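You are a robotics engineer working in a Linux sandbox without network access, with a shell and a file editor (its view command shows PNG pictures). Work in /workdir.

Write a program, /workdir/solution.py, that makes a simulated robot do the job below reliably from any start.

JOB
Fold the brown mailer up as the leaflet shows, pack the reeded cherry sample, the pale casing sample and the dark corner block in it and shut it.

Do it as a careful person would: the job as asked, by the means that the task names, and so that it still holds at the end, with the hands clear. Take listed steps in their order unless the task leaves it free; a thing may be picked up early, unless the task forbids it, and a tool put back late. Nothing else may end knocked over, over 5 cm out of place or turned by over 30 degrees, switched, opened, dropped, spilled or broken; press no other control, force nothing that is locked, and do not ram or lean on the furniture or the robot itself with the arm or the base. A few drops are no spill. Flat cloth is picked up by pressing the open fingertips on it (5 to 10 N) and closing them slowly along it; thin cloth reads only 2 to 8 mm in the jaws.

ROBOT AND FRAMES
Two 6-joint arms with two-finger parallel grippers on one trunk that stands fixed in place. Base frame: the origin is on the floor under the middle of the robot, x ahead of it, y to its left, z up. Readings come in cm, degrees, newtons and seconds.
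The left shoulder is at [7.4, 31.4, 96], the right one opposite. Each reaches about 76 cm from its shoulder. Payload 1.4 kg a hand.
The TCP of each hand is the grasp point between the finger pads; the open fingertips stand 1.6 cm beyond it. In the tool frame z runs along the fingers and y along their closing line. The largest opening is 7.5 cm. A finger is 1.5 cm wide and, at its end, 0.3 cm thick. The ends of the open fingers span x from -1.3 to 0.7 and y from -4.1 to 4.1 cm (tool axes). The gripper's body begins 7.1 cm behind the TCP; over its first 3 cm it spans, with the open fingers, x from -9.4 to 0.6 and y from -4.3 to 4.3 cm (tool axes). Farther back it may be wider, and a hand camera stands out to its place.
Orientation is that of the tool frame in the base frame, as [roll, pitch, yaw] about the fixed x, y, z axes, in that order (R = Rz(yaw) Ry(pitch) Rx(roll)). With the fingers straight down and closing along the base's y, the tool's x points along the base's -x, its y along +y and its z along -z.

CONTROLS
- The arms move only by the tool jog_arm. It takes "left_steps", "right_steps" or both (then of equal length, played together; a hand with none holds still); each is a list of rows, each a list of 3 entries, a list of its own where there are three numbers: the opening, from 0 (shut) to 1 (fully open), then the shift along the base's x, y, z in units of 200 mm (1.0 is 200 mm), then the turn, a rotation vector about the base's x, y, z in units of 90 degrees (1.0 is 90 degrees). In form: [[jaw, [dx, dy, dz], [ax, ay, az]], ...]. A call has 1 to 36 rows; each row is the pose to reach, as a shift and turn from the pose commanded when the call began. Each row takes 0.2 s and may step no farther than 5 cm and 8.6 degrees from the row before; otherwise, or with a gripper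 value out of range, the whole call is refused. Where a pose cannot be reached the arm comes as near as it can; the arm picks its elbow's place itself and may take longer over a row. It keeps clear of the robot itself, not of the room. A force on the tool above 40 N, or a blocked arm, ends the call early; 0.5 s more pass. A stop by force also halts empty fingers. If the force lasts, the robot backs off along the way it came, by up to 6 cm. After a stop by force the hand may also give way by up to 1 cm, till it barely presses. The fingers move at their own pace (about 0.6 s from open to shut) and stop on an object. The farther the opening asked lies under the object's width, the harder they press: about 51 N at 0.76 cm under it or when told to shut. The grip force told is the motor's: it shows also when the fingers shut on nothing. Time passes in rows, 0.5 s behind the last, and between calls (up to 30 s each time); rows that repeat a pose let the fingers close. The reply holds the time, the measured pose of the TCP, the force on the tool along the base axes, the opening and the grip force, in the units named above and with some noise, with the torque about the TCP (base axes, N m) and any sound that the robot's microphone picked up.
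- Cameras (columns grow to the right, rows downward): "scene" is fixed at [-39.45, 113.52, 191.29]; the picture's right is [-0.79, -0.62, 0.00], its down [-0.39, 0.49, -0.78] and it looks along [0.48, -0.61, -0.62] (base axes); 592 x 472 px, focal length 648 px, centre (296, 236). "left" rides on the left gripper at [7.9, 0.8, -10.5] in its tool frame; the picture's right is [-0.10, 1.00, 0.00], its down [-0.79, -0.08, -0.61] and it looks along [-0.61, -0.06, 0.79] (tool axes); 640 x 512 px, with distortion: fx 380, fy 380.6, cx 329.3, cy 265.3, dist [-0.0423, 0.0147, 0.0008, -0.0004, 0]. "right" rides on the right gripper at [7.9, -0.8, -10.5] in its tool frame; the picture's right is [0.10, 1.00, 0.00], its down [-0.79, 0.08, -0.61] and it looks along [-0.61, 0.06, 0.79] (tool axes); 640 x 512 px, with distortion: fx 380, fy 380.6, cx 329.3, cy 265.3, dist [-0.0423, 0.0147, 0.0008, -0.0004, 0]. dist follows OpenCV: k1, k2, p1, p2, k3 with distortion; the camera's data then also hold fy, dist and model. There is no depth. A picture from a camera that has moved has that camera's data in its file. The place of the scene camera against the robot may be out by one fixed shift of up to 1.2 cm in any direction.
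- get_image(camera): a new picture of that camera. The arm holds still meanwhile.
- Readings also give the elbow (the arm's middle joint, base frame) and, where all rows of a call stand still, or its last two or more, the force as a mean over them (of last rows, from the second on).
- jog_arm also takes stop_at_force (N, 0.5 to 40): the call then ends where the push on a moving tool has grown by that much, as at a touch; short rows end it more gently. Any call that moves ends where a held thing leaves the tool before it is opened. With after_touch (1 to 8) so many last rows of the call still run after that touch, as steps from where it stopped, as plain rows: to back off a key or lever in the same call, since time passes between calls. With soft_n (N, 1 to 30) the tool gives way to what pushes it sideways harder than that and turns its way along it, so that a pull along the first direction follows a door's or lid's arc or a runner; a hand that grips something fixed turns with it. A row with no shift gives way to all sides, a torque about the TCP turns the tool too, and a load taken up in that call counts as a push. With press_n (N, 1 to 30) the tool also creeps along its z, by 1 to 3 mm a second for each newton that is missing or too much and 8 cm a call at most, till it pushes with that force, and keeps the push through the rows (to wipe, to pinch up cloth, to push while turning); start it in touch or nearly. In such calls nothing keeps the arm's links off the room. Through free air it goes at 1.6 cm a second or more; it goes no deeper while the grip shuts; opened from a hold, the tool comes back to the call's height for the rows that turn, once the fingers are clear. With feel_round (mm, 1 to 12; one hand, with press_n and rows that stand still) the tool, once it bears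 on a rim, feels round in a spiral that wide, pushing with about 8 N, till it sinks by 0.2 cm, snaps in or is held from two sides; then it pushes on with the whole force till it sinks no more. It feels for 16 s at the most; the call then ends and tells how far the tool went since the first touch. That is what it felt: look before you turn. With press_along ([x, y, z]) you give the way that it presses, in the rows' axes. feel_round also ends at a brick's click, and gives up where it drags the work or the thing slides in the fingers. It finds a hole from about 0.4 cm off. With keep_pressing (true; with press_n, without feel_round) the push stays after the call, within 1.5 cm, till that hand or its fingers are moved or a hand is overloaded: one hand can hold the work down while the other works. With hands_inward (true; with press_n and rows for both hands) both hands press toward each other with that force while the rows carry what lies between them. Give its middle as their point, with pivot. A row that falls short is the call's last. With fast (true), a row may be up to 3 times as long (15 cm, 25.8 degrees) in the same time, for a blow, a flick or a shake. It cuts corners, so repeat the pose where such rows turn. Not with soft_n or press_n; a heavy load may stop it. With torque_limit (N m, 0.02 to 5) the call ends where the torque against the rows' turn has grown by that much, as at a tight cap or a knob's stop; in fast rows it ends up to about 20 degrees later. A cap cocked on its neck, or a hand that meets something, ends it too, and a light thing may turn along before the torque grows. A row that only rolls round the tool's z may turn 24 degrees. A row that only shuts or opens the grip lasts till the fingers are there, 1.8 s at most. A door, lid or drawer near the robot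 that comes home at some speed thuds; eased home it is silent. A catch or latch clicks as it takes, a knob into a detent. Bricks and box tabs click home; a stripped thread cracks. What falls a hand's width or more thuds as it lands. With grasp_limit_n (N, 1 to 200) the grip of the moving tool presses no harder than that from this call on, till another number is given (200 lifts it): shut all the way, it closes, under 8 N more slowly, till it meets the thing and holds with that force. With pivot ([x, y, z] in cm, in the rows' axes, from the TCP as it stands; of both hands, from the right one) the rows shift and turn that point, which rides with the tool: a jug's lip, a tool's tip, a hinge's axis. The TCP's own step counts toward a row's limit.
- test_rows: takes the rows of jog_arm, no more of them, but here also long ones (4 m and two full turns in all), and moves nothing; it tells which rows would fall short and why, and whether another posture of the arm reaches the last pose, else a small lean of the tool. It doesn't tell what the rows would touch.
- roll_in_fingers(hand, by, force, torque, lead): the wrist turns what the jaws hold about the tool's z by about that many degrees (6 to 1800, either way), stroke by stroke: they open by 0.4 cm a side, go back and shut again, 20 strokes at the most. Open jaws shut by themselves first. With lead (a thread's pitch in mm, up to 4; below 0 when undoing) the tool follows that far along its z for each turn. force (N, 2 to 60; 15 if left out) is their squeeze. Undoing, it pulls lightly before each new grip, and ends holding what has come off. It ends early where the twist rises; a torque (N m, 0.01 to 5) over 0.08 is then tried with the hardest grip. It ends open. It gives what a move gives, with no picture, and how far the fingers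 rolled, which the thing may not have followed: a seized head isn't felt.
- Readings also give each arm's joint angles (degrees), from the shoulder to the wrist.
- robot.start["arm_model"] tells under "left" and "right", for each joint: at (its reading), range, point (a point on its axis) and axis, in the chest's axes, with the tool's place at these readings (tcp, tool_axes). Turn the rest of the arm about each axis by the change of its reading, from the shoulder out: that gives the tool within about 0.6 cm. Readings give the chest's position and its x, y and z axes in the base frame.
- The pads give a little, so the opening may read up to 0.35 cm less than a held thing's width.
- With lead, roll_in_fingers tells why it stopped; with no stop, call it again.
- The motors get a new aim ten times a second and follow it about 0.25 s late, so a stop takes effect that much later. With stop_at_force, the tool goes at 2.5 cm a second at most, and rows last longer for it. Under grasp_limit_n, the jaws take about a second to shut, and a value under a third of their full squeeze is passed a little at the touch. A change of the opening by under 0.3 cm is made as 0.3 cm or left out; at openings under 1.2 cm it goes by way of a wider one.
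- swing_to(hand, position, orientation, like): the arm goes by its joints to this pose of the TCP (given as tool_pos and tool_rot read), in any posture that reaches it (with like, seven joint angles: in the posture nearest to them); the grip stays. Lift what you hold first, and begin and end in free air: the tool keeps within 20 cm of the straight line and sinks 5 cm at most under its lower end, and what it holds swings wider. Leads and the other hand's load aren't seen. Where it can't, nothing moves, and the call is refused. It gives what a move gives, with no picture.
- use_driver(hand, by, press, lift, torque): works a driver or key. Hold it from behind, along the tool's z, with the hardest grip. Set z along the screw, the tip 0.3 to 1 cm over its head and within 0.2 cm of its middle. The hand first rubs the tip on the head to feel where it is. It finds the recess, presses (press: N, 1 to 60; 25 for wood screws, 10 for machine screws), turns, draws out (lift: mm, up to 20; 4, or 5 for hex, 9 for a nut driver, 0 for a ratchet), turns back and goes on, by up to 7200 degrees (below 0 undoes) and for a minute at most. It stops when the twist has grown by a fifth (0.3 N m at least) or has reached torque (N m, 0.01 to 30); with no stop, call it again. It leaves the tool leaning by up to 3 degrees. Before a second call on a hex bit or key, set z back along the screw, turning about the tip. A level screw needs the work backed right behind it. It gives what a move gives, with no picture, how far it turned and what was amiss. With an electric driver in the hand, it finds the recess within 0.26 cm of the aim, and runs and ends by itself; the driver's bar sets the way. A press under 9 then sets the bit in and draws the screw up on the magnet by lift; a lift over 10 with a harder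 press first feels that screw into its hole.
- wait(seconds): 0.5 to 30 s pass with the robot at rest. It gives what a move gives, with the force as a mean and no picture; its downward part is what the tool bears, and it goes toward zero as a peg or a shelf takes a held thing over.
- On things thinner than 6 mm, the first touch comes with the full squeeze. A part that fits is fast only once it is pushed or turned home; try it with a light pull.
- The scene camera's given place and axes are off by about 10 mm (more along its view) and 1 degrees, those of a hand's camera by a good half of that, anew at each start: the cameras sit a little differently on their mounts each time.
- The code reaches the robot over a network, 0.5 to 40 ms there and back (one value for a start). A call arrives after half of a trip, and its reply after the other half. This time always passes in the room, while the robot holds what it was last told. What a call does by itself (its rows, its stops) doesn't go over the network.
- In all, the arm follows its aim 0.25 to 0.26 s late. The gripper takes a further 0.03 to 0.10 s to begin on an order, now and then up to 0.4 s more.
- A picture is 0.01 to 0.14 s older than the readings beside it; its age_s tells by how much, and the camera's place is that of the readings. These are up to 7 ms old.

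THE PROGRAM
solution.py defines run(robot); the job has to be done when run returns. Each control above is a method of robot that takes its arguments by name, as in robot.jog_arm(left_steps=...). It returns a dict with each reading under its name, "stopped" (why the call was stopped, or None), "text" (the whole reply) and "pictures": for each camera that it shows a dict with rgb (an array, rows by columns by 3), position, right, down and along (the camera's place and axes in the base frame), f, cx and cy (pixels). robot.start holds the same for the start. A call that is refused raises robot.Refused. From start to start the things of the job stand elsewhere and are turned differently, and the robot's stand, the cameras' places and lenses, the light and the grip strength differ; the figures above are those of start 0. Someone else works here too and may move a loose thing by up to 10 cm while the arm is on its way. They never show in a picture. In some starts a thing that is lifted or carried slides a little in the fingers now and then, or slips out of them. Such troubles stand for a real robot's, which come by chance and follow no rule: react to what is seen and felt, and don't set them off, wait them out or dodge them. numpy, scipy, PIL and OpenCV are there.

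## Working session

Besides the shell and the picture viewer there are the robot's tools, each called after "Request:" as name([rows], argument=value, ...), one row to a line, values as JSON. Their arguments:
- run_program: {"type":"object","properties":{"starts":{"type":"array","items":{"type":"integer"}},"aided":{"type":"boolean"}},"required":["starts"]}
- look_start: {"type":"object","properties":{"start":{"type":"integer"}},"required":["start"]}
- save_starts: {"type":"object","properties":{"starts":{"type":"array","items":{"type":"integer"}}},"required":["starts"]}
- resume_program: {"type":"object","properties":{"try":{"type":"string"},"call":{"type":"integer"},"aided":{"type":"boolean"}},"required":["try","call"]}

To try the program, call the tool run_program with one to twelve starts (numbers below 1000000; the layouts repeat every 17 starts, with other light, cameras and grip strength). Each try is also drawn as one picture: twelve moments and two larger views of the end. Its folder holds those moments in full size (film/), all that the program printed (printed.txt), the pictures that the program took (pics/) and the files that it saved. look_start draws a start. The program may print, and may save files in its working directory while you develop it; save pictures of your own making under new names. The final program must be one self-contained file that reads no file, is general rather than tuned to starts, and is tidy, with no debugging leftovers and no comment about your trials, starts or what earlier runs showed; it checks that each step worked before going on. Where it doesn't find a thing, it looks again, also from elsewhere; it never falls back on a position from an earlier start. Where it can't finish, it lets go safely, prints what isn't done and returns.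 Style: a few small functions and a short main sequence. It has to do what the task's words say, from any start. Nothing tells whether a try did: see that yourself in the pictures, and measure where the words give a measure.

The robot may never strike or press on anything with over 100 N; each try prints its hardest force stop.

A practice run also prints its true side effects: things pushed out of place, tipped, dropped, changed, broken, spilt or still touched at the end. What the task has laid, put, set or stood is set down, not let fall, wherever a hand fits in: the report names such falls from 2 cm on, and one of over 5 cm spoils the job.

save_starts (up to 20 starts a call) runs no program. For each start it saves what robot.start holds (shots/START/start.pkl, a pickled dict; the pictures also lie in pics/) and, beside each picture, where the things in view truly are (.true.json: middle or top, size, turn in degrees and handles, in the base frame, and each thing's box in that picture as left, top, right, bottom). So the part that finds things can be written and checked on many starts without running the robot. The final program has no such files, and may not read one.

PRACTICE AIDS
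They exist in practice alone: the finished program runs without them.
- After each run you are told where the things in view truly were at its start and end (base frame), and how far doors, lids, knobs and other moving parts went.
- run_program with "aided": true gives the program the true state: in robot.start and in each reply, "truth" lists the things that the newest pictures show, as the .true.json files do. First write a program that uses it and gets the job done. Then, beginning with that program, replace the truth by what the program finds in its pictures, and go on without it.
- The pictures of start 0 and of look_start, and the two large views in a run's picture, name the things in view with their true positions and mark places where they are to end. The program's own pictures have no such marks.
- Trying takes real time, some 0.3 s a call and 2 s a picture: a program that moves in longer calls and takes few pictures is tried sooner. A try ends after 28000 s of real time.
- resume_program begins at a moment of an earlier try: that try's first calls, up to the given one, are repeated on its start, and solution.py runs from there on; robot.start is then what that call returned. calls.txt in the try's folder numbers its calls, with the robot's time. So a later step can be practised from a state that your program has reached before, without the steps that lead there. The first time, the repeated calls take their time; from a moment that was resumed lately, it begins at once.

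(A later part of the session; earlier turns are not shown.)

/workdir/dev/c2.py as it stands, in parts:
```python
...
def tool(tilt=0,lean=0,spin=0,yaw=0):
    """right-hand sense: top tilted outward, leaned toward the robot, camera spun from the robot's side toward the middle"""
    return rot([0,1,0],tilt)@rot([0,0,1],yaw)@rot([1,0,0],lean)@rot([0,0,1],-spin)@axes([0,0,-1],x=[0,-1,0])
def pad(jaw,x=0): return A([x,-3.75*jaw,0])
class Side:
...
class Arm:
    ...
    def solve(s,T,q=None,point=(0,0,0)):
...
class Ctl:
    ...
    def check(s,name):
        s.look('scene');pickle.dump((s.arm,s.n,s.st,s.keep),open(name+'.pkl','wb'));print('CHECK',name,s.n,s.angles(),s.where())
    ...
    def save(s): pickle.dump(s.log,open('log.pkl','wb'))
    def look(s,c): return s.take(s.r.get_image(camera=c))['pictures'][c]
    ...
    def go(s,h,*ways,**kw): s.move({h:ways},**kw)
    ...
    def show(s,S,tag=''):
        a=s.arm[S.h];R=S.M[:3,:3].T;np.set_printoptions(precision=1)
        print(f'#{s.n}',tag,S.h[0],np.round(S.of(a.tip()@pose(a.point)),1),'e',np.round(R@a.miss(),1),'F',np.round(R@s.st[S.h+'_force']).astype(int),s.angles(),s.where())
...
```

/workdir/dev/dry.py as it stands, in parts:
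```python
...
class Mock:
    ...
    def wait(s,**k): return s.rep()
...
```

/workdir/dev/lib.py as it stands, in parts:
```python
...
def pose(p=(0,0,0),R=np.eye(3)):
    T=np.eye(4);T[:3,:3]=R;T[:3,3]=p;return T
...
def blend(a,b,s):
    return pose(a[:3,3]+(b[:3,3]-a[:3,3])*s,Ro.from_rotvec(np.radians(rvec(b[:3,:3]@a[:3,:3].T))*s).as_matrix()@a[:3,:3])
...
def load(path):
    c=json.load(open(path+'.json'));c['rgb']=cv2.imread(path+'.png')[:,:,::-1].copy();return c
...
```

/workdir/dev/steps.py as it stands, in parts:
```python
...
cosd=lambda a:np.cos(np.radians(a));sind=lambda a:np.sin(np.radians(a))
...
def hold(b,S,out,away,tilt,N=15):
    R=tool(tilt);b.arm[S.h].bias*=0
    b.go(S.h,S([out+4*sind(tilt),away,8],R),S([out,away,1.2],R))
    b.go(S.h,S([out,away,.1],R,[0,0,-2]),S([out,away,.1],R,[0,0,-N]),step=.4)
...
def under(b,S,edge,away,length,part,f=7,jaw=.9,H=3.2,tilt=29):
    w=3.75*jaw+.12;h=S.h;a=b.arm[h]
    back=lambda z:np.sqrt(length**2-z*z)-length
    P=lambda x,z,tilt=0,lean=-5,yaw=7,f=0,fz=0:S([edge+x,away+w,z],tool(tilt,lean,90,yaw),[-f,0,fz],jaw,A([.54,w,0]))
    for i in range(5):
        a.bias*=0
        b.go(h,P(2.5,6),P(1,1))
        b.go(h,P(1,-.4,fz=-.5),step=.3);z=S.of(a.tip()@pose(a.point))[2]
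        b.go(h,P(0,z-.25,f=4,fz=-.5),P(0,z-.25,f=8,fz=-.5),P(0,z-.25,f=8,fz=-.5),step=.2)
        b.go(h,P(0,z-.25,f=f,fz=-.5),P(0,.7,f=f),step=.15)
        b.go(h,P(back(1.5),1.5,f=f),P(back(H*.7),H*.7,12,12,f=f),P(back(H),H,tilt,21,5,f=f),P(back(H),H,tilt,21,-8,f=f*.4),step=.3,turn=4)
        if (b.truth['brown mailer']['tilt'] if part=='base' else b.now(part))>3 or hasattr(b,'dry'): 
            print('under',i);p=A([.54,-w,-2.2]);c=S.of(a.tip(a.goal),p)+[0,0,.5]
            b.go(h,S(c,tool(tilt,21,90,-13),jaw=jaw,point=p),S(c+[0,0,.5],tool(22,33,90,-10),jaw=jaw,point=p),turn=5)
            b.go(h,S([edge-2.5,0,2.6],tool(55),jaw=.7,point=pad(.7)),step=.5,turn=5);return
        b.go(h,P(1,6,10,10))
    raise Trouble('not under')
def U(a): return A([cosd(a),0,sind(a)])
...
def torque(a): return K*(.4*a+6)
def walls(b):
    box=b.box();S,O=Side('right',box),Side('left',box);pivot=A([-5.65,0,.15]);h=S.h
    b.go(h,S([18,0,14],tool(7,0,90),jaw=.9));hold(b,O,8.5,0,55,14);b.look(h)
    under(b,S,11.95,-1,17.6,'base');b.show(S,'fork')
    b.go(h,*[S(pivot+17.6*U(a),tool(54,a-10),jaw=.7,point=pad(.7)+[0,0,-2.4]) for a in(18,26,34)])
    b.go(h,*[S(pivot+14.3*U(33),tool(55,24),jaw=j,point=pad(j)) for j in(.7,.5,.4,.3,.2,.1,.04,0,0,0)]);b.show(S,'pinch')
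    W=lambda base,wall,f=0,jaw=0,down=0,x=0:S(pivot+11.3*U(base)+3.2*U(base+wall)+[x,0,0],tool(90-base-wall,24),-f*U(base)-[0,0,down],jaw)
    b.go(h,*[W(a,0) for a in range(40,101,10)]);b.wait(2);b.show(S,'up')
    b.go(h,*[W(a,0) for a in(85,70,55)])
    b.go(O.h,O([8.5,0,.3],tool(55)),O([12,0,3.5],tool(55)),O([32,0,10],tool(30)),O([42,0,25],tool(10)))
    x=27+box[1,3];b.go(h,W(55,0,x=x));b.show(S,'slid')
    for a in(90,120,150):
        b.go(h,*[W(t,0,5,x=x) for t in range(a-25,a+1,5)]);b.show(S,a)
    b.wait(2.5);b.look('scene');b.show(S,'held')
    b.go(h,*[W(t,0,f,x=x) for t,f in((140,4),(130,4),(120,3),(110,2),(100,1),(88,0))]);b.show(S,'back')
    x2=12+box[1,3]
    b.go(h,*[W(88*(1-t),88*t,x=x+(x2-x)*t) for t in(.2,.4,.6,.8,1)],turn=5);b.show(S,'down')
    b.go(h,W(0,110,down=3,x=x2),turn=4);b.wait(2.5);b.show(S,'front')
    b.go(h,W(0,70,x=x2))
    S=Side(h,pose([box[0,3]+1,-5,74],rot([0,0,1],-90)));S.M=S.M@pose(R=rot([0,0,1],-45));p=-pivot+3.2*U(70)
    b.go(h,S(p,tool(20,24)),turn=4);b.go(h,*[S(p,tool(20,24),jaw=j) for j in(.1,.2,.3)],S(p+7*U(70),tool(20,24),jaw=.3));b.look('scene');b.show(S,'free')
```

View /workdir/start0/pics/000_scene.png

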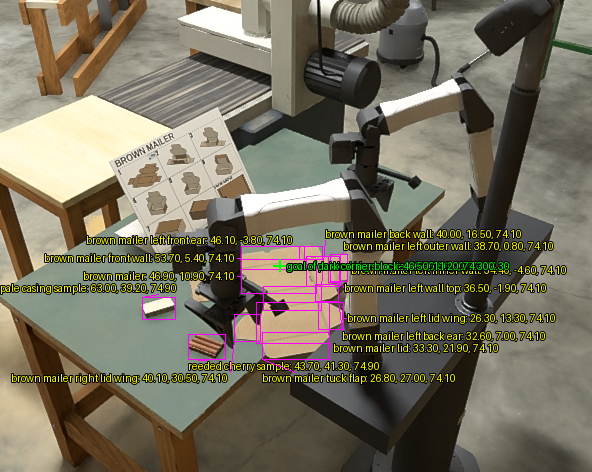

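View /workdir/runs/033_start16/film.png

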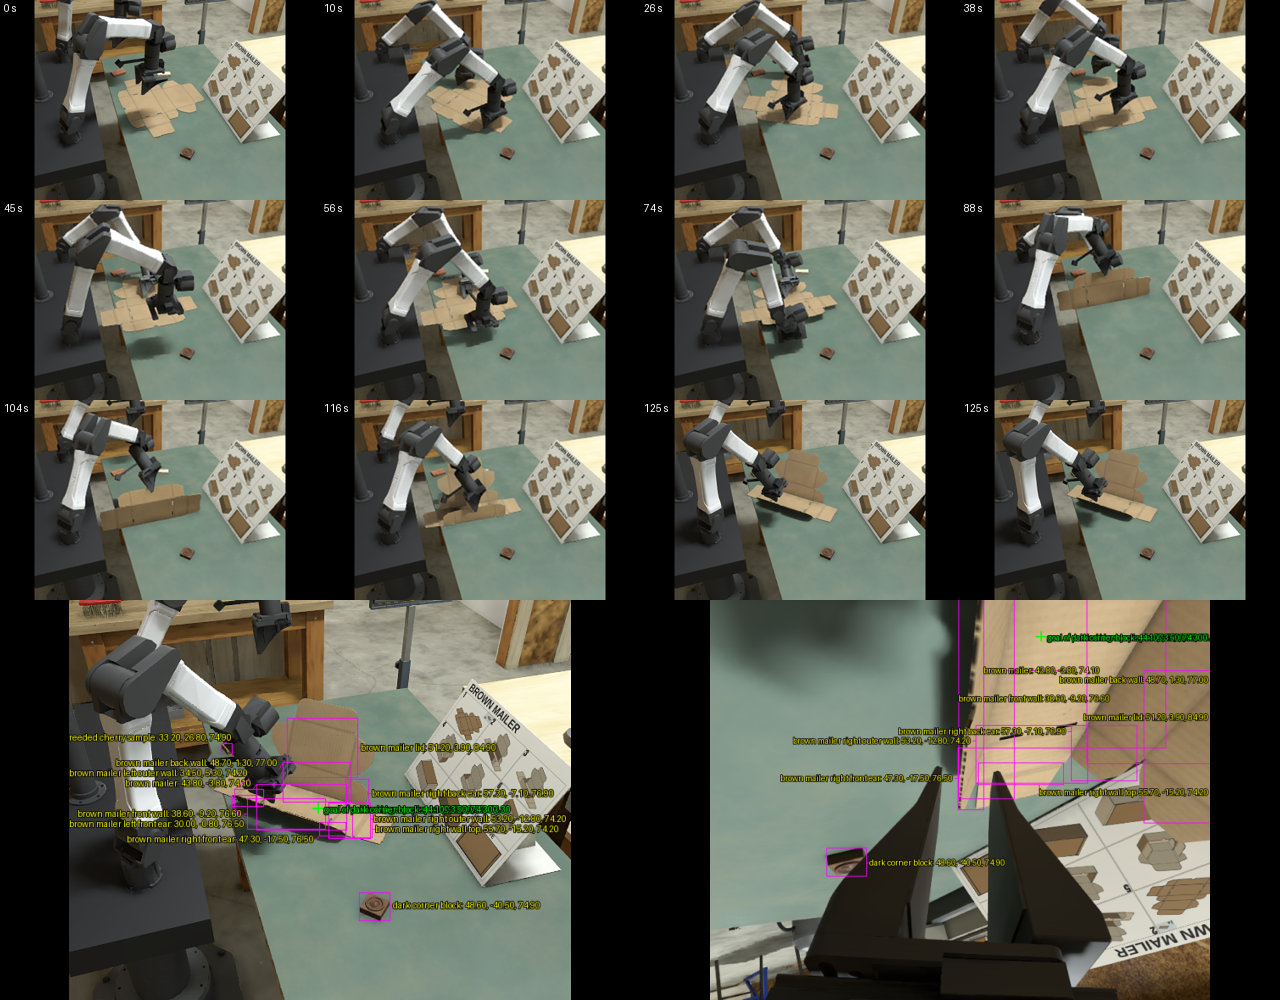

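```bash
cd /workdir; python3 -c "
import json
t=json.load(open('shots/16/pics/000_scene.true.json'))
t=t if isinstance(t,list) else t.get('things',t)
for x in t: print({k:v for k,v in x.items() if k!='box'})
" | cut -c1-420; ls tmp pics
```

```text
{'name': 'brown mailer', 'centre': [41.6, -4.5, 74.1], 'size': [19.6, 11.3, 0.3], 'yaw': -86.0, 'tilt': 0, 'foot_top_z': [74.0, 74.3]}
{'name': 'reeded cherry sample', 'centre': [33.2, 26.8, 74.9], 'size': [4.4, 7.5, 1.8], 'yaw': 104.0, 'tilt': 0, 'foot_top_z': [74.0, 75.8]}
{'name': 'brown mailer inside', 'top': [42.0, -4.5, 74.3], 'size': [15.2, 8.6], 'yaw': -86.0}
{'name': 'pale casing sample', 'centre': [57.8, 17.8, 74.9], 'size': [4.4, 7.5, 1.8], 'yaw': -105.0, 'tilt': 0, 'foot_top_z': [74.0, 75.8]}
{'name': 'dark corner block', 'centre': [48.6, -40.5, 74.9], 'size': [4.6, 4.6, 1.8], 'yaw': -137.0, 'tilt': 0, 'foot_top_z': [74.0, 75.8]}
{'name': 'brown mailer right front ear', 'centre': [33.8, -17.1, 74.1], 'handles': [[34.4, -19.0, 74.1]], 'moves': 'turns', 'axis': [-1.0, -0.08, 0.0], 'pivot': [33.4, -14.6, 74.1], 'now': -0.0, 'shut_open': [90.0, 0.0]}
{'name': 'brown mailer right outer wall', 'centre': [42.5, -17.5, 74.1], 'moves': 'turns', 'axis': [-1.0, -0.08, 0.0], 'pivot': [42.3, -14.3, 74.1], 'now': -0.0, 'shut_open': [90.0, 0.0]}
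{'name': 'brown mailer right wall top', 'centre': [42.8, -20.9, 74.1], 'moves': 'turns', 'axis': [-1.0, -0.08, 0.0], 'pivot': [42.8, -20.6, 74.1], 'now': 0.0, 'shut_open': [90.0, 0.0]}
{'name': 'brown mailer right inner wall', 'centre': [43.1, -24.4, 74.1], 'handles': [[43.2, -26.7, 74.1]], 'moves': 'turns', 'axis': [-1.0, -0.08, 0.0], 'pivot': [42.8, -21.3, 74.1], 'now': 0.0, 'shut_open': [90.0, 0.0]}
{'name': 'brown mailer front wall', 'centre': [32.8, -5.2, 74.1], 'moves': 'turns', 'axis': [-0.08, 1.0, 0.0], 'pivot': [35.9, -4.9, 74.1], 'now': 0.0, 'shut_open': [90.0, 0.0]}
{'name': 'brown mailer right back ear', 'centre': [51.1, -15.8, 74.1], 'handles': [[50.9, -17.8, 74.1]], 'moves': 'turns', 'axis': [-1.0, -0.08, 0.0], 'pivot': [51.1, -13.3, 74.1], 'now': 0.0, 'shut_open': [90.0, 0.0]}
{'name': 'brown mailer left front ear', 'centre': [32.0, 6.8, 74.1], 'handles': [[32.3, 8.8, 74.1]], 'moves': 'turns', 'axis': [1.0, 0.08, 0.0], 'pivot': [32.0, 4.3, 74.1], 'now': -0.0, 'shut_open': [90.0, 0.0]}
{'name': 'brown mailer left inner wall', 'centre': [40.1, 15.4, 74.1], 'handles': [[39.9, 17.7, 74.1]], 'moves': 'turns', 'axis': [1.0, 0.08, 0.0], 'pivot': [40.3, 12.3, 74.1], 'now': 0.0, 'shut_open': [90.0, 0.0]}
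{'name': 'brown mailer left wall top', 'centre': [40.3, 11.9, 74.1], 'moves': 'turns', 'axis': [1.0, 0.08, 0.0], 'pivot': [40.3, 11.6, 74.1], 'now': 0.0, 'shut_open': [90.0, 0.0]}
{'name': 'brown mailer left outer wall', 'centre': [40.6, 8.5, 74.1], 'moves': 'turns', 'axis': [1.0, 0.08, 0.0], 'pivot': [40.8, 5.3, 74.1], 'now': -0.0, 'shut_open': [90.0, 0.0]}
{'name': 'brown mailer back wall', 'centre': [50.4, -3.8, 74.1], 'moves': 'turns', 'axis': [0.08, -1.0, 0.0], 'pivot': [47.2, -4.1, 74.1], 'now': -0.0, 'shut_open': [90.0, 0.0]}
pics:

tmp:
cal1.pkl
cal1.py
cal2.py
cal3.py
cmp.py
edge.py
fing.py
fkfit.py
geo.py
j6.py
kin.py
kp.py
leaf.png
lg.py
lg2.py
log.pkl
m.png
reach.py
rect.py
sc0.png
sc1.png
sc2.png
tips.py
top.py
```

View /workdir/tmp/leaf.png

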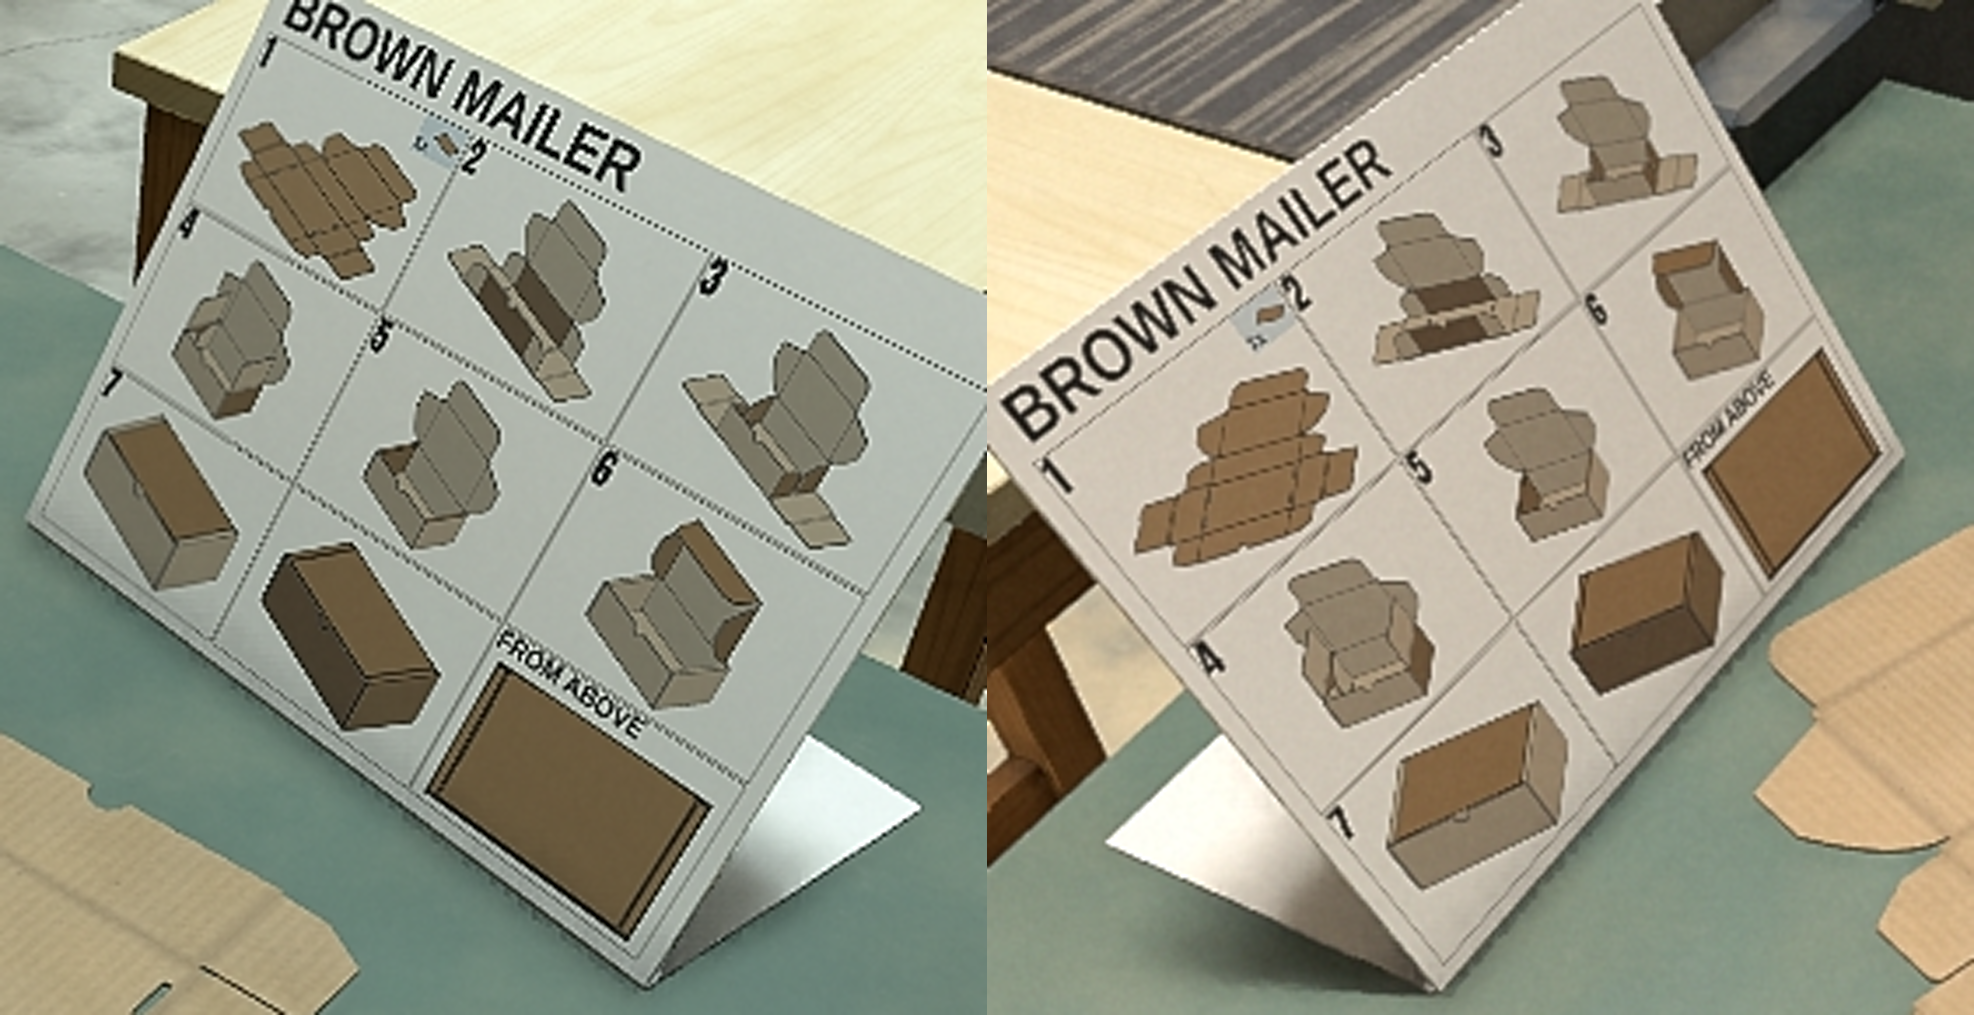

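```bash
cd /workdir; cat > tmp/scan1.py <<'E'
import sys; sys.path.insert(0,'/workdir/dev')
from steps import *
a=Arm('right',np.zeros(15))
for cx in (36,41,46):
  for yp in (-21,-28,-35):
    out=[]
    for lean in (15,24,35,45):
        S=Side('right',pose([cx,yp-5.65,74],rot([0,0,1],0)));q=None;ok=[]
        for b in range(35,171,5):
            w=S(A([-5.65,0,.15])+10.5*U(b),tool(90-b,lean));q,e=a.solve(w.T,q)
            if e<.1: ok.append(b)
        out.append(f'l{lean}:{ok[0] if ok else 0}-{ok[-1] if ok else 0}({len(ok)})')
    print(cx,yp,*out)
E
python3 tmp/scan1.py
```

```text
36 -21 l15:35-140(22) l24:35-150(24) l35:35-155(25) l45:35-165(27)
36 -28 l15:35-155(25) l24:35-160(26) l35:35-165(27) l45:35-170(28)
36 -35 l15:35-165(27) l24:35-170(28) l35:35-170(28) l45:35-170(28)
41 -21 l15:35-140(22) l24:35-145(23) l35:35-155(25) l45:35-165(27)
41 -28 l15:35-150(24) l24:35-160(26) l35:35-170(28) l45:35-170(28)
41 -35 l15:35-160(26) l24:35-170(28) l35:35-170(28) l45:35-170(28)
46 -21 l15:35-135(21) l24:35-145(23) l35:35-160(26) l45:35-170(28)
46 -28 l15:35-150(24) l24:35-160(26) l35:35-170(28) l45:35-170(28)
46 -35 l15:40-160(25) l24:35-170(28) l35:35-170(28) l45:35-170(28)
```

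```bash
cd /workdir
python3 - <<'E'
s=open('/workdir/dev/steps.py').read()
i=s.index('def walls(b):')
s=s[:i]+'''def back_wall(b):
    box=b.box();S,O=Side('right',box),Side('left',box);pivot=A([-5.65,-4,.15]);h=S.h
    b.go(h,S([18,0,14],tool(7,0,90),jaw=.9));hold(b,O,8.5,0,55,14);b.look(h)
    under(b,S,11.95,-2,17.6,'base');b.show(S,'fork')
    b.go(h,*[S(pivot+17.6*U(a)+[0,4-a/6,0],tool(54,a-10),jaw=.7,point=pad(.7)+[0,0,-2.4]) for a in(18,26,34)])
    b.go(h,*[S(pivot+10.3*U(33),tool(56,24),jaw=j,point=pad(j)) for j in(.7,.5,.4,.3,.2,.1,.04,0,0,0)],step=1);b.show(S,'pinch')
    b.go(O.h,O([8.5,0,.3],tool(55)),O([12,0,3.5],tool(55)),O([32,0,10],tool(30)),O([42,0,25],tool(10)))
    W=lambda base,y,down=0,jaw=0,r=10.3:S(pivot+r*U(base)+[box[1,3]+5.65-y,0,0],tool(90-base,24),[0,0,-down],jaw)
    b.go(h,W(33,-30));b.show(S,'slid')
    for a in(90,130,165):
        b.go(h,*[W(t,-30,3) for t in range(a-35,a+1,5)]);b.show(S,a)
    b.wait(8);b.look('scene');b.show(S,'held')
    b.go(h,*[W(t,-30,2) for t in range(160,89,-10)],W(88,-28),W(88,2));b.show(S,'back')
    b.go(h,W(88,2,jaw=.3),W(88,2,jaw=.7),W(88,2,jaw=.7,r=22),S([22,0,26],tool(10),jaw=.7));b.look('scene');b.show(S,'free')
'''
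open('/workdir/dev/steps.py','w').write(s)
E
sed -i 's/\[edge-2.5,0,2.6\]/[edge-2.5,away,2.6]/' dev/steps.py
cat > solution.py <<'E'
import sys; sys.path.insert(0,'/workdir/dev')
from steps import *
def run(robot):
    b=Ctl(robot,resume='033_start16/o1')
    try:
        back_wall(b);b.check('ell')
    except Trouble as e: print('TROUBLE',e)
    b.save()
E
python3 dev/dry.py 033_start16/o1
```

```text
under 0
  near right 0.21 [-8. 23. 67. 84. 81. -4.]
dry done
```

Request:
resume_program(try="033_start16", call=17, aided=true)

```text
start 16: the program ran to its end; ended at 121 s after 30 calls; force stops 0; side effects: none; picture: runs/034_start16/film.png
truly, at the start (base frame, cm): brown mailer middle [41.6, -4.5, 74.1], turned -86.0 degrees; reeded cherry sample middle [33.2, 26.8, 74.9], turned 104.0 degrees; brown mailer inside top [42.0, -4.5, 74.3], turned -86.0 degrees; pale casing sample middle [57.8, 17.8, 74.9], turned -105.0 degrees; dark corner block middle [48.6, -40.5, 74.9], turned -137.0 degrees; brown mailer right front ear middle [33.8, -17.1, 74.1], turned to -0.0 degrees (shut 90.0, open 0.0); brown mailer right outer wall middle [42.5, -17.5, 74.1], turned to -0.0 degrees (shut 90.0, open 0.0); brown mailer right wall top middle [42.8, -20.9, 74.1], turned to 0.0 degrees (shut 90.0, open 0.0); brown mailer right inner wall middle [43.1, -24.4, 74.1], turned to 0.0 degrees (shut 90.0, open 0.0); brown mailer front wall middle [32.8, -5.2, 74.1], turned to 0.0 degrees (shut 90.0, open 0.0); brown mailer right back ear middle [51.1, -15.8, 74.1], turned to 0.0 degrees (shut 90.0, open 0.0); brown mailer left front ear middle [32.0, 6.8, 74.1], turned to -0.0 degrees (shut 90.0, open 0.0); brown mailer left inner wall middle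 [40.1, 15.4, 74.1], turned to 0.0 degrees (shut 90.0, open 0.0); brown mailer left wall top middle [40.3, 11.9, 74.1], turned to 0.0 degrees (shut 90.0, open 0.0); brown mailer left outer wall middle [40.6, 8.5, 74.1], turned to -0.0 degrees (shut 90.0, open 0.0); brown mailer back wall middle [50.4, -3.8, 74.1], turned to -0.0 degrees (shut 90.0, open 0.0)
truly, at the end (base frame, cm): brown mailer middle [42.2, 0.2, 79.7], turned -1.0 degrees; reeded cherry sample middle [33.2, 26.8, 74.9], turned 104.0 degrees; brown mailer inside top [42.2, 0.4, 79.4], turned -1.0 degrees; pale casing sample middle [57.6, 20.7, 74.9], turned -109.0 degrees; dark corner block middle [48.6, -40.5, 74.9], turned -137.0 degrees; brown mailer tuck flap middle [42.5, 20.8, 77.4], turned to 0.9 degrees (shut 90.0, open 0.0); brown mailer lid middle [42.4, 12.8, 75.4], turned to 13.7 degrees (shut 90.0, open 0.0); brown mailer left lid wing middle [31.3, 13.0, 75.5], turned to 0.2 degrees (shut 90.0, open 0.0); brown mailer front wall middle [42.1, -1.2, 88.4], turned to -0.4 degrees (shut 90.0, open 0.0); brown mailer right lid wing middle [53.4, 12.6, 75.5], turned to 0.3 degrees (shut 90.0, open 0.0); brown mailer left front ear middle [30.1, -1.0, 88.3], turned to 0.1 degrees (shut 90.0, open 0.0); brown mailer right front ear middle [54.1, -1.4, 88.3], turned to 0.1 degrees (shut 90.0, open 0.0); brown mailer back wall middle [42.2, 4.3, 74.2], turned to 80.3 degrees (shut 90.0, open 0.0); brown mailer left back ear middle [30.2, 4.4, 74.2], turned to 0.1 degrees (shut 90.0, open 0.0); brown mailer left outer wall middle [29.2, 0.4, 79.7], turned to -0.6 degrees (shut 90.0, open 0.0); brown mailer right back ear middle [54.2, 4.0, 74.2], turned to 0.1 degrees (shut 90.0, open 0.0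)
truly, parts that move: brown mailer right front ear turns from 90 (shut) to 0 (open) degrees: -0 at the start, -0 to 0.1 on the way, 0.1 at the end; brown mailer right outer wall turns from 90 (shut) to 0 (open) degrees: -0 at the start, -0.2 to 0.8 on the way, -0.2 at the end; brown mailer right wall top turns from 90 (shut) to 0 (open) degrees: 0 at the start, 0 to 0 on the way, 0 at the end; brown mailer right inner wall turns from 90 (shut) to 0 (open) degrees: 0 at the start, 0 to 0 on the way, -0 at the end; brown mailer front wall turns from 90 (shut) to 0 (open) degrees: 0 at the start, -4.4 to 4.9 on the way, -0.4 at the end; brown mailer right back ear turns from 90 (shut) to 0 (open) degrees: 0 at the start, 0 to 0.1 on the way, 0.1 at the end; brown mailer left front ear turns from 90 (shut) to 0 (open) degrees: -0 at the start, -0 to 0.1 on the way, 0.1 at the end; brown mailer left inner wall turns from 90 (shut) to 0 (open) degrees: 0 at the start, 0 to 0 on the way, -0 at the end
under 1
#34 fork r [ 9.9 -2.5  2.1] e [ 0.4 -0.5 -0.5] F [-1 -5  0] bw=10 fw=3 box[41.5, -9.5, 75.1] y0 t10
#36 pinch r [ 3.1 -4.3  5.4] e [ 0.1 -0.3 -0.3] F [ 2 -1  3] bw=31 fw=4 box[41.5, -8.7, 77.1] y-1 t31
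#38 slid r [28.3 -4.1  6. ] e [-0.5 -0.1  0.2] F [-4 -1  2] bw=24 fw=3 box[41.7, -33.8, 77.8] y-1 t29
#39 90 r [19.7 -4.  10.5] e [-0.5  0.   0.1] F [1 2 3] bw=84 fw=4 box[41.6, -29.0, 79.8] y-1 t84
#40 130 r [13.4 -3.7  8.2] e [-0.2  0.3  0.2] F [ 2 -1  3] bw=129 box[41.9, -26.4, 78.5] y0 t130
#41 165 r [ 9.9 -3.2  4.9] e [-0.4  0.8  2.1] F [ 2 -5 13] bw=140 fw=-4 lbe=-6 l=31 box[42.7, -24.6, 78.3] y2 t171
#43 held r [ 9.8 -3.2  4.9] e [-0.4  0.8  2.1] F [ 5 -4 13] bw=140 fw=-4 lbe=-6 l=32 box[42.7, -24.6, 78.3] y2 t171
#44 back r [-11.2  -3.7  10.9] e [0.2 0.3 0.4] F [ 4 -4  0] bw=90 l=14 box[42.2, 1.2, 79.8] y-1 t90
  near right 0.21 [-8. 23. 67. 84. 81. -4.]
#46 free r [22.  -0.1 25.9] e [ 0.  -0.1 -0. ] F [-1 -6 -4] bw=80 l=14 box[42.2, 0.2, 79.7] y-1 t80
CHECK ell 47 bw=80 l=14 box[42.2, 0.2, 79.7] y-1 t80
```

```bash
cd /workdir
python3 - <<'E'
s=open('/workdir/dev/steps.py').read()
i=s.index("    b.go(h,W(33,-30))")
s=s[:i]+'''    b.go(h,W(33,-22),*[W(t,-22,3) for t in range(40,141,5)],W(142,-22,3));b.show(S,'flip')
    b.wait(9);b.look('scene');b.show(S,'held')
    b.go(h,*[W(t,-22,2) for t in range(130,79,-10)],W(80,-20),W(80,4),tol=.2);b.show(S,'back')
    b.go(h,W(80,4,jaw=.3),W(80,4,jaw=.7),W(80,4,jaw=.7,r=22),S([22,-4,26],tool(10,10),jaw=.7));b.look('scene');b.show(S,'free')
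    b.keep['flat']=pose([box[0,3],4-5.65,74],box[:3,:3])
STATION=pose([45,0,74],rot([0,0,1],-90))
def front_wall(b):
    box=b.keep['flat'];S=Side('left',box);h=S.h;pivot=A([5.65,-5,.15]);b.arm[h].bias*=0
    W=lambda base,wall,r=3.2,jaw=0,down=0:S(pivot+11.3*U(180-base)+r*U(180-base-wall),tool(base+wall-90,24),[0,0,-down],jaw)
    b.go(h,W(80,0,13,.8),W(80,0,3.2,.8),tol=.2)
    b.go(h,*[W(80,0,jaw=j) for j in(.6,.4,.2,.1,0,0,0)]);b.show(S,'pinch');print(b.st[h+'_opening'])
    b.go(h,W(70,0),W(60,0),*[W(60*(1-t),90*t) for t in(.2,.4,.6,.8,1)],W(0,90,down=2),turn=4,step=1.5);b.show(S,'down')
    w=W(0,90,down=1)
    b.go(h,*[w._replace(T=blend(box,STATION,t)@inv(box)@w.T) for t in np.linspace(0,1,10)[1:]],turn=5)
    S=Side(h,STATION);b.go(h,S([5,-5.65,3.35],tool(24,0,-90),[0,0,-4]));b.look('scene');b.show(S,'turned')
def ears(b,h):
    S=Side(h,b.box());b.arm[h].bias*=0
    def at(end,a,wall,r=3.6,z=2.2,tilt=45,lean=0):
        return S([9.5+r*cosd(a)+.5*sind(a),end*(5.65+z/np.tan(np.radians(wall))-r*sind(a)+.7*cosd(a)),z],tool(tilt,lean))
    b.go(h,at(1,-15,80,14,12),at(1,-25,80,7,4),at(1,-25,80),tol=.3)
    for a in(45,90,145):
        b.go(h,*[at(1,t,80,lean=max(0,t)*30/145) for t in range(a-45,a+1,15)],step=1);b.show(S,a)
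    b.wait(7);b.look('scene');b.show(S,'held')
    b.go(h,at(1,110,80,lean=25),at(1,70,80,lean=20),at(1,60,80,7,9,lean=20),at(-1,-25,90,6,10,lean=30),at(-1,-30,90,lean=30),tol=.3);b.show(S,'back ear')
    for a in(45,90,145):
        b.go(h,*[at(-1,t,90,lean=30-max(0,t)*15/145) for t in range(a-45,a+1,15)],step=1);b.show(S,a)
    b.wait(7);b.look('scene');b.show(S,'held')
    b.go(h,at(-1,110,90,lean=15),at(-1,70,90,lean=15),at(-1,60,90,9,10,lean=15));b.look('scene');b.show(S,'front ear')
'''
open('/workdir/dev/steps.py','w').write(s)
E
cat > solution.py <<'E'
import sys; sys.path.insert(0,'/workdir/dev')
from steps import *
def run(robot):
    b=Ctl(robot,resume='033_start16/o1')
    try:
        back_wall(b);b.check('ell')
        front_wall(b);b.check('o2')
        if hasattr(b,'dry'): b.box=lambda:STATION
        ears(b,'right');b.check('ears')
    except Trouble as e: print('TROUBLE',e)
    b.save()
E
python3 dev/dry.py 033_start16/o1
```

```text
under 0
0.0
  near left 0.15 [ 60.  59.  42.  84. 125.  55.]
  near right 2.08 [ -9.  74.  25.  84.  36. -12.]
TROUBLE right out of reach [ -8.76  74.36  25.    84.    36.34 -11.66] [ 57.07 -22.89  86.  ]
dry done
```

```bash
cd /workdir; sed -i 's/STATION=pose(\[45,0,74\]/STATION=pose([43,0,74]/; s/at(1,-15,80,14,12),at(1,-25,80,7,4),at(1,-25,80),tol/at(1,0,80,14,12,lean=15),at(1,-20,80,7,4,lean=10),at(1,-25,80,lean=8),tol/; s/lean=max(0,t)\*30\/145/lean=8+max(0,t)*22\/145/; s/at(-1,-25,90,6,10,lean=30),at(-1,-30,90,lean=30)/at(-1,-20,90,6,10,lean=25),at(-1,-30,90,lean=25)/; s/lean=30-max(0,t)\*15\/145/lean=25-max(0,t)*10\/145/' dev/steps.py; python3 dev/dry.py 033_start16/o1
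```

```text
under 0
0.0
  near left 0.15 [ 60.  59.  42.  84. 125.  55.]
dry done
```

Request:
resume_program(try="033_start16", call=17, aided=true)

```text
start 16: the program ran to its end; ended at 171 s after 54 calls; force stops 0; side effects: sample box front is still touched; picture: runs/035_start16/film.png
truly, at the start (base frame, cm): brown mailer middle [41.6, -4.5, 74.1], turned -86.0 degrees; reeded cherry sample middle [33.2, 26.8, 74.9], turned 104.0 degrees; brown mailer inside top [42.0, -4.5, 74.3], turned -86.0 degrees; pale casing sample middle [57.8, 17.8, 74.9], turned -105.0 degrees; dark corner block middle [48.6, -40.5, 74.9], turned -137.0 degrees; brown mailer right front ear middle [33.8, -17.1, 74.1], turned to -0.0 degrees (shut 90.0, open 0.0); brown mailer right outer wall middle [42.5, -17.5, 74.1], turned to -0.0 degrees (shut 90.0, open 0.0); brown mailer right wall top middle [42.8, -20.9, 74.1], turned to 0.0 degrees (shut 90.0, open 0.0); brown mailer right inner wall middle [43.1, -24.4, 74.1], turned to 0.0 degrees (shut 90.0, open 0.0); brown mailer front wall middle [32.8, -5.2, 74.1], turned to 0.0 degrees (shut 90.0, open 0.0); brown mailer right back ear middle [51.1, -15.8, 74.1], turned to 0.0 degrees (shut 90.0, open 0.0); brown mailer left front ear middle [32.0, 6.8, 74.1], turned to -0.0 degrees (shut 90.0, open 0.0); brown mailer left inner wall middle [40.1, 15.4, 74.1], turned to 0.0 degrees (shut 90.0, open 0.0); brown mailer left wall top middle [40.3, 11.9, 74.1], turned to 0.0 degrees (shut 90.0, open 0.0); brown mailer left outer wall middle [40.6, 8.5, 74.1], turned to -0.0 degrees (shut 90.0, open 0.0); brown mailer back wall middle [50.4, -3.8, 74.1], turned to -0.0 degrees (shut 90.0, open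 0.0)
truly, at the end (base frame, cm): brown mailer middle [42.8, -0.2, 74.2], turned -89.0 degrees; reeded cherry sample middle [32.8, 28.1, 74.9], turned 114.0 degrees; brown mailer inside top [43.2, -0.2, 74.3], turned -89.0 degrees; pale casing sample middle [57.6, 20.7, 74.9], turned -109.0 degrees; dark corner block middle [48.6, -40.5, 74.9], turned -137.0 degrees; brown mailer left front ear middle [36.9, 11.7, 77.2], turned to 0.1 degrees (shut 90.0, open 0.0); brown mailer front wall middle [37.2, -0.3, 77.3], turned to 90.4 degrees (shut 90.0, open 0.0); brown mailer right lid wing middle [51.1, -11.1, 85.7], turned to 1.4 degrees (shut 90.0, open 0.0); brown mailer right back ear middle [47.1, -10.6, 77.6], turned to 66.8 degrees (shut 90.0, open 0.0); brown mailer left outer wall middle [42.5, 12.8, 74.2], turned to 0.5 degrees (shut 90.0, open 0.0); brown mailer right wall top middle [43.2, -16.7, 74.2], turned to 0.0 degrees (shut 90.0, open 0.0); brown mailer right front ear middle [39.8, -10.6, 77.1], turned to 71.1 degrees (shut 90.0, open 0.0); brown mailer right outer wall middle [43.1, -13.2, 74.2], turned to 0.5 degrees (shut 90.0, open 0.0); brown mailer right inner wall middle [43.2, -20.1, 74.2], turned to -0.0 degrees (shut 90.0, open 0.0); brown mailer left wall top middle [42.4, 16.3, 74.3], turned to -0.0 degrees (shut 90.0, open 0.0); brown mailer left back ear middle [48.8, 11.9, 77.2], turned to 0.1 degrees (shut 90.0, open 0.0)
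truly, parts that move: brown mailer right front ear turns from 90 (shut) to 0 (open) degrees: -0 at the start, -0 to 121.7 on the way, 71.1 at the end; brown mailer right outer wall turns from 90 (shut) to 0 (open) degrees: -0 at the start, -0.8 to 0.8 on the way, 0.5 at the end; brown mailer right wall top turns from 90 (shut) to 0 (open) degrees: 0 at the start, 0 to 0 on the way, 0 at the end; brown mailer right inner wall turns from 90 (shut) to 0 (open) degrees: 0 at the start, 0 to 0 on the way, -0 at the end; brown mailer front wall turns from 90 (shut) to 0 (open) degrees: 0 at the start, -1.4 to 90.4 on the way, 90.4 at the end; brown mailer right back ear turns from 90 (shut) to 0 (open) degrees: 0 at the start, 0 to 114.6 on the way, 66.8 at the end; brown mailer left front ear turns from 90 (shut) to 0 (open) degrees: -0 at the start, -0 to 0.1 on the way, 0.1 at the end; brown mailer left inner wall turns from 90 (shut) to 0 (open) degrees: 0 at the start, 0 to 0 on the way, -0 at the end
under 1
#34 fork r [ 9.9 -2.6  2. ] e [ 0.4 -0.6 -0.7] F [-1 -4  0] bw=9 fw=3 box[41.4, -9.6, 75.1] y-1 t9
#36 pinch r [ 3.2 -4.2  5.5] e [ 0.2 -0.2 -0.3] F [2 0 2] bw=31 fw=4 box[41.5, -8.7, 77.1] y-1 t31
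#38 flip r [ 3.9 -4.   7.3] e [-0.2  0.   0.8] F [ 2 -3  8] bw=136 l=5 box[41.5, -17.7, 78.2] y0 t142
#40 held r [ 3.9 -4.   7.3] e [-0.2  0.   0.8] F [ 3 -1  7] bw=136 l=5 box[41.5, -17.7, 78.3] y0 t142
#45 back r [-12.1  -3.7  10.7] e [-0.1  0.3  0.4] F [2 1 8] bw=81 low=-2 box[42.1, 2.8, 79.8] y-1 t81
#47 free r [21.5 -4.1 25.2] e [-0.5 -0.1 -0.8] F [-1 -5 -3] bw=75 box[42.0, 2.2, 79.7] y-1 t75
CHECK ell 48 bw=75 box[42.0, 2.2, 79.7] y-1 t75
#50 pinch l [ 3.1 -5.  14.4] e [-0. -0. -0.] F [-1  0  0] bw=80 box[42.0, 2.8, 79.8] y-1 t81
0.2
  near left 0.15 [ 60.  59.  42.  84. 125.  55.]
#51 down l [-5.7 -5.2  3.3] e [-0.  -0.2 -0. ] F [-5  2  0] bw=67 fw=89 box[41.9, -1.6, 74.2] y-1 t0
#54 turned l [ 4.9 -5.3  3.2] e [-0.1  0.3 -0.1] F [ 1 -1  3] bw=67 fw=88 box[43.5, -0.8, 74.3] y-89 t1
CHECK o2 55 bw=67 fw=88 box[43.5, -0.8, 74.3] y-89 t1
#58 45 r [12.7  4.6  2. ] e [ 0.3  0.6 -0.2] F [ 3  5 -2] fw=90 rbe=18 box[42.7, -0.6, 74.2] y-90 t1
#59 90 r [10.9  3.3  1.9] e [ 0.9  0.8 -0.3] F [ 2  5 -2] bw=90 fw=90 rbe=56 box[42.7, -0.6, 74.2] y-90 t0
#60 145 r [8.1 3.4 1.5] e [ 1.2 -0.  -0.7] F [4 1 3] bw=86 fw=90 rbe=114 rlw=3 box[42.8, -0.2, 74.2] y-89 t0
#62 held r [8.  3.4 1.4] e [ 1.2 -0.  -0.8] F [4 0 3] bw=86 fw=90 rbe=115 box[42.8, -0.2, 74.2] y-88 t0
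#63 back ear r [12.3 -8.2  2. ] e [-0.  -0.2 -0.2] F [ 1 -2  4] bw=78 fw=90 rbe=67 box[42.8, -0.2, 74.2] y-89 t0
#64 45 r [12.4 -4.5  1.6] e [-0.  -0.9 -0.6] F [ 2 -4  2] bw=78 fw=90 rbe=67 rfe=36 box[42.8, -0.2, 74.2] y-89 t0
#65 90 r [10.2 -2.4  1.7] e [ 0.2 -0.4 -0.5] F [ 2 -3  2] bw=78 fw=90 rbe=67 rfe=73 box[42.8, -0.2, 74.2] y-89 t0
#66 145 r [ 7.2 -2.7  1.9] e [ 0.4  0.3 -0.3] F [ 1  6 -4] bw=78 fw=90 rbe=67 rfe=121 box[42.8, -0.2, 74.2] y-89 t0
#68 held r [ 7.2 -2.8  1.9] e [ 0.4  0.2 -0.3] F [ 1  3 -2] bw=78 fw=90 rbe=67 rfe=122 box[42.8, -0.2, 74.2] y-89 t0
#70 front ear r [14.4  1.6  9.6] e [-0.  -0.2 -0.4] F [-1 -1 -2] bw=78 fw=90 rbe=67 rfe=71 box[42.8, -0.2, 74.2] y-89 t0
CHECK ears 71 bw=78 fw=90 rbe=67 rfe=71 box[42.8, -0.2, 74.2] y-89 t0
```

```bash
cd /workdir
python3 dev/mont.py 35 2 1 f11 f9 61 69; ls runs/035_start16/pics
```

```text
2
025_scene.json
025_scene.png
030_right.json
030_right.png
058_scene.json
058_scene.png
067_scene.json
067_scene.png
068_scene.json
068_scene.png
076_scene.json
076_scene.png
077_scene.json
077_scene.png
086_scene.json
086_scene.png
093_scene.json
093_scene.png
095_scene.json
095_scene.png
096_scene.json
096_scene.png
```

View /workdir/tmp/m.png

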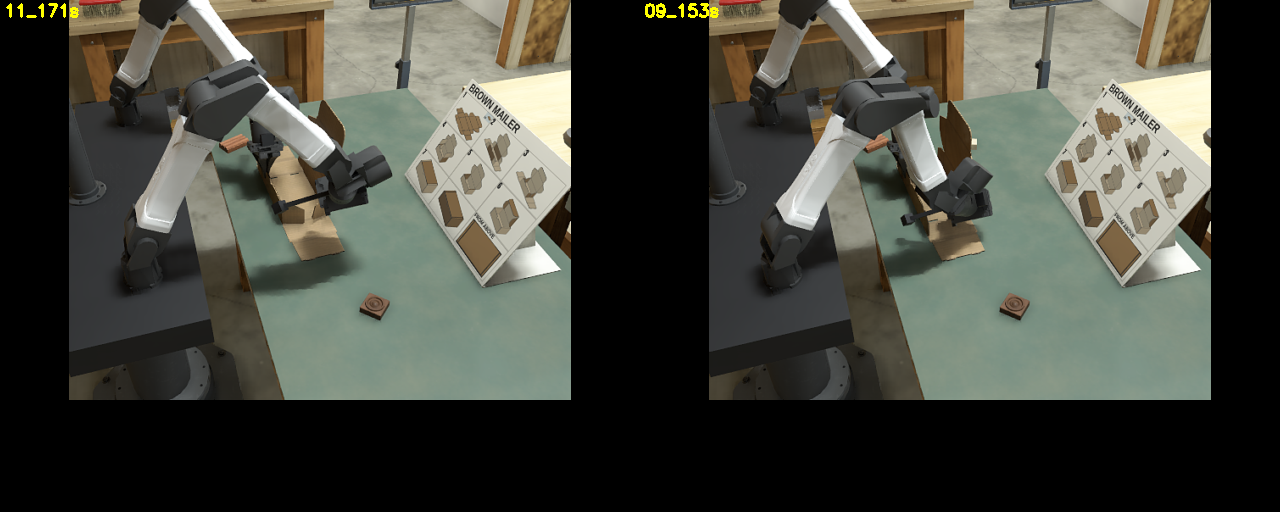

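```bash
cd /workdir; cat dev/vis.py
```

```text
from lib import *
from scipy.optimize import least_squares
from scipy.ndimage import map_coordinates
HALF=[(0,-10.9),(.55,-11.05),(.92,-11.45),(1.05,-11.95),(9.5,-11.95),(9.5,-11.75),(12.3,-11.6),(14.75,-10.1),(14.75,-6.4),(14.35,-5.98),(14.35,-5.78),(16.13,-5.78),(16.13,-5.35),(23,-5.05),(23,-4),(23.25,-3.9),(23.25,-2),(23,-1.9),(23,1.9),(23.25,2),(23.25,3.9),(23,4),(23,5.05),(16.13,5.35),(16.13,5.78),(14.35,5.78),(14.35,5.98),(14.75,6.4),(14.75,10.1),(12.3,11.6),(9.5,11.75),(9.5,12.4),(11,13.1),(12.1,14),(13,15.1),(14.15,17),(14.15,20.4),(8.7,22.15),(8.7,22.93),(8.2,22.93),(8.2,26.5),(7.93,27.5),(7.2,28.23),(6.2,28.5),(0,28.5)]
SLOT=[(8.9,1.75),(8.9,4.15),(9.4,4.15),(9.4,1.75),(8.9,1.75)]
def samples(step=.5):
    P=[];N=[];S=[];k=0
    for poly in (HALF,SLOT,[(x,-y) for x,y in SLOT[::-1]]):
        for a,b in zip(A(poly[:-1],float),A(poly[1:],float)):
            l=np.linalg.norm(b-a);k+=1
            if l<.55: continue
            d=(b-a)/l;n=max(1,int(l/step))
            for t in (np.arange(n)+.5)/n:
                p=a+d*l*t
                for s in (1,-1): P.append([s*p[0],p[1],.3]);N.append([s*d[1],-d[0],0]);S.append(k)
    return A(P),A(N),A(S)
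def cardness(rgb):
    f=rgb.astype(np.float32);g=cv2.GaussianBlur(f,(0,0),2)[::4,::4].reshape(-1,3)
    g=g[g.sum(1)>150];ch=np.log(g[:,0]+1)-np.log(g[:,1]+1);tab=np.median(g[ch<np.percentile(ch,8)],0)
    f=f/tab;return f[...,0]-.5*(f[...,1]+f[...,2]),f.mean(2)
def dT(x): return pose(x[:3],Ro.from_rotvec(np.radians(x[3:6])).as_matrix())
def edges(c,card,lum,T,P,N,r):
    u=project(c,P,T);n=project(c,P+.05*N,T)-u
    t=project(c,P+.05*np.cross([0,0,1],N),T)-u;m=np.stack([t[:,1],-t[:,0]],1);m/=np.linalg.norm(m,axis=1)[:,None];m*=np.sign((m*n).sum(1))[:,None]
    s=np.arange(-r-2,r+2.1,.5);q=u[:,None]+m[:,None]*s[None,:,None]
    v=map_coordinates(card,[q[...,1],q[...,0]],order=1,cval=np.nan);l=map_coordinates(lum,[q[...,1],q[...,0]],order=1,cval=np.nan)
    g=np.nan_to_num(v[:,:-4]-v[:,4:]);sc=s[2:-2]
    far=np.minimum(np.arange(g.shape[1])+12,len(s)-1);g=g*(np.nan_to_num(l[:,far])>.4)
    k=np.argmax(g*np.exp(-.5*(sc/r)**2),1);k=np.clip(k,1,g.shape[1]-2);i=np.arange(len(P))
    a,b,d=g[i,k-1],g[i,k],g[i,k+1];off=sc[k]+.5*np.clip(.5*(a-d)/np.minimum(a-2*b+d,-1e-6),-1,1)
    ok=(b>.12)&(app(inv(T),P)[:,2]>3)
    return u+m*off[:,None],m,ok
def fit(c,T,P,N,rs=(40,30,20,12,8,5,3,3)):
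    card,lum=cardness(c['rgb']);card=cv2.GaussianBlur(card,(0,0),.8)
    for r in rs:
        e,m,ok=edges(c,card,lum,T,P,N,r)
        f=lambda x:np.r_[((project(c,P[ok],T@dT(x))-e[ok])*m[ok]).sum(1),x*(r/8 if r>10 else .02)]
        res=least_squares(f,np.zeros(6),loss='cauchy',f_scale=max(.7,r/6));T=T@dT(res.x)
    return T,e,m,ok,f(res.x)[:-6]
def apex(rgb,u,v,r=24):
    """top of a dark finger near (u,v)"""
    u,v=int(u),int(v);g=rgb[v-r:v+r+14,u-r-10:u+r+10].astype(np.float32).mean(2)
    lo=np.percentile(g[-8:],25);hi=np.percentile(g[:12],30)
    if hi<lo*1.5+8: return None
    dark=(g<(lo+hi)/2).astype(np.uint8);dark=cv2.morphologyEx(dark,cv2.MORPH_OPEN,np.ones((3,3),np.uint8))
    n,lab=cv2.connectedComponents(dark);k=np.bincount(lab[-1],minlength=n)[1:]
    if not len(k) or k.max()==0: return None
    m=lab==k.argmax()+1;top=np.nonzero(m.any(1))[0][0]
    if top<4 or top>len(g)-12: return None
    x=int(np.nonzero(m[top+2])[0].mean())
    if x<10 or x>g.shape[1]-11: return None
    w=g[top-3:top+8,x-10:x+11];bg=np.median(w[0]);fg=np.median(w[7:,9:12]);d=np.clip((bg-w)/(bg-fg),0,1);d[d<.12]=0
    if d[0].sum()>1.5 or d[7].sum()>17: return None
    return A([u-r-10+x-10+(d[3:7].sum(0)@np.arange(21))/d[3:7].sum(),v-r+top-3+6.5-d[:7,8:13].mean(1).sum()])
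```

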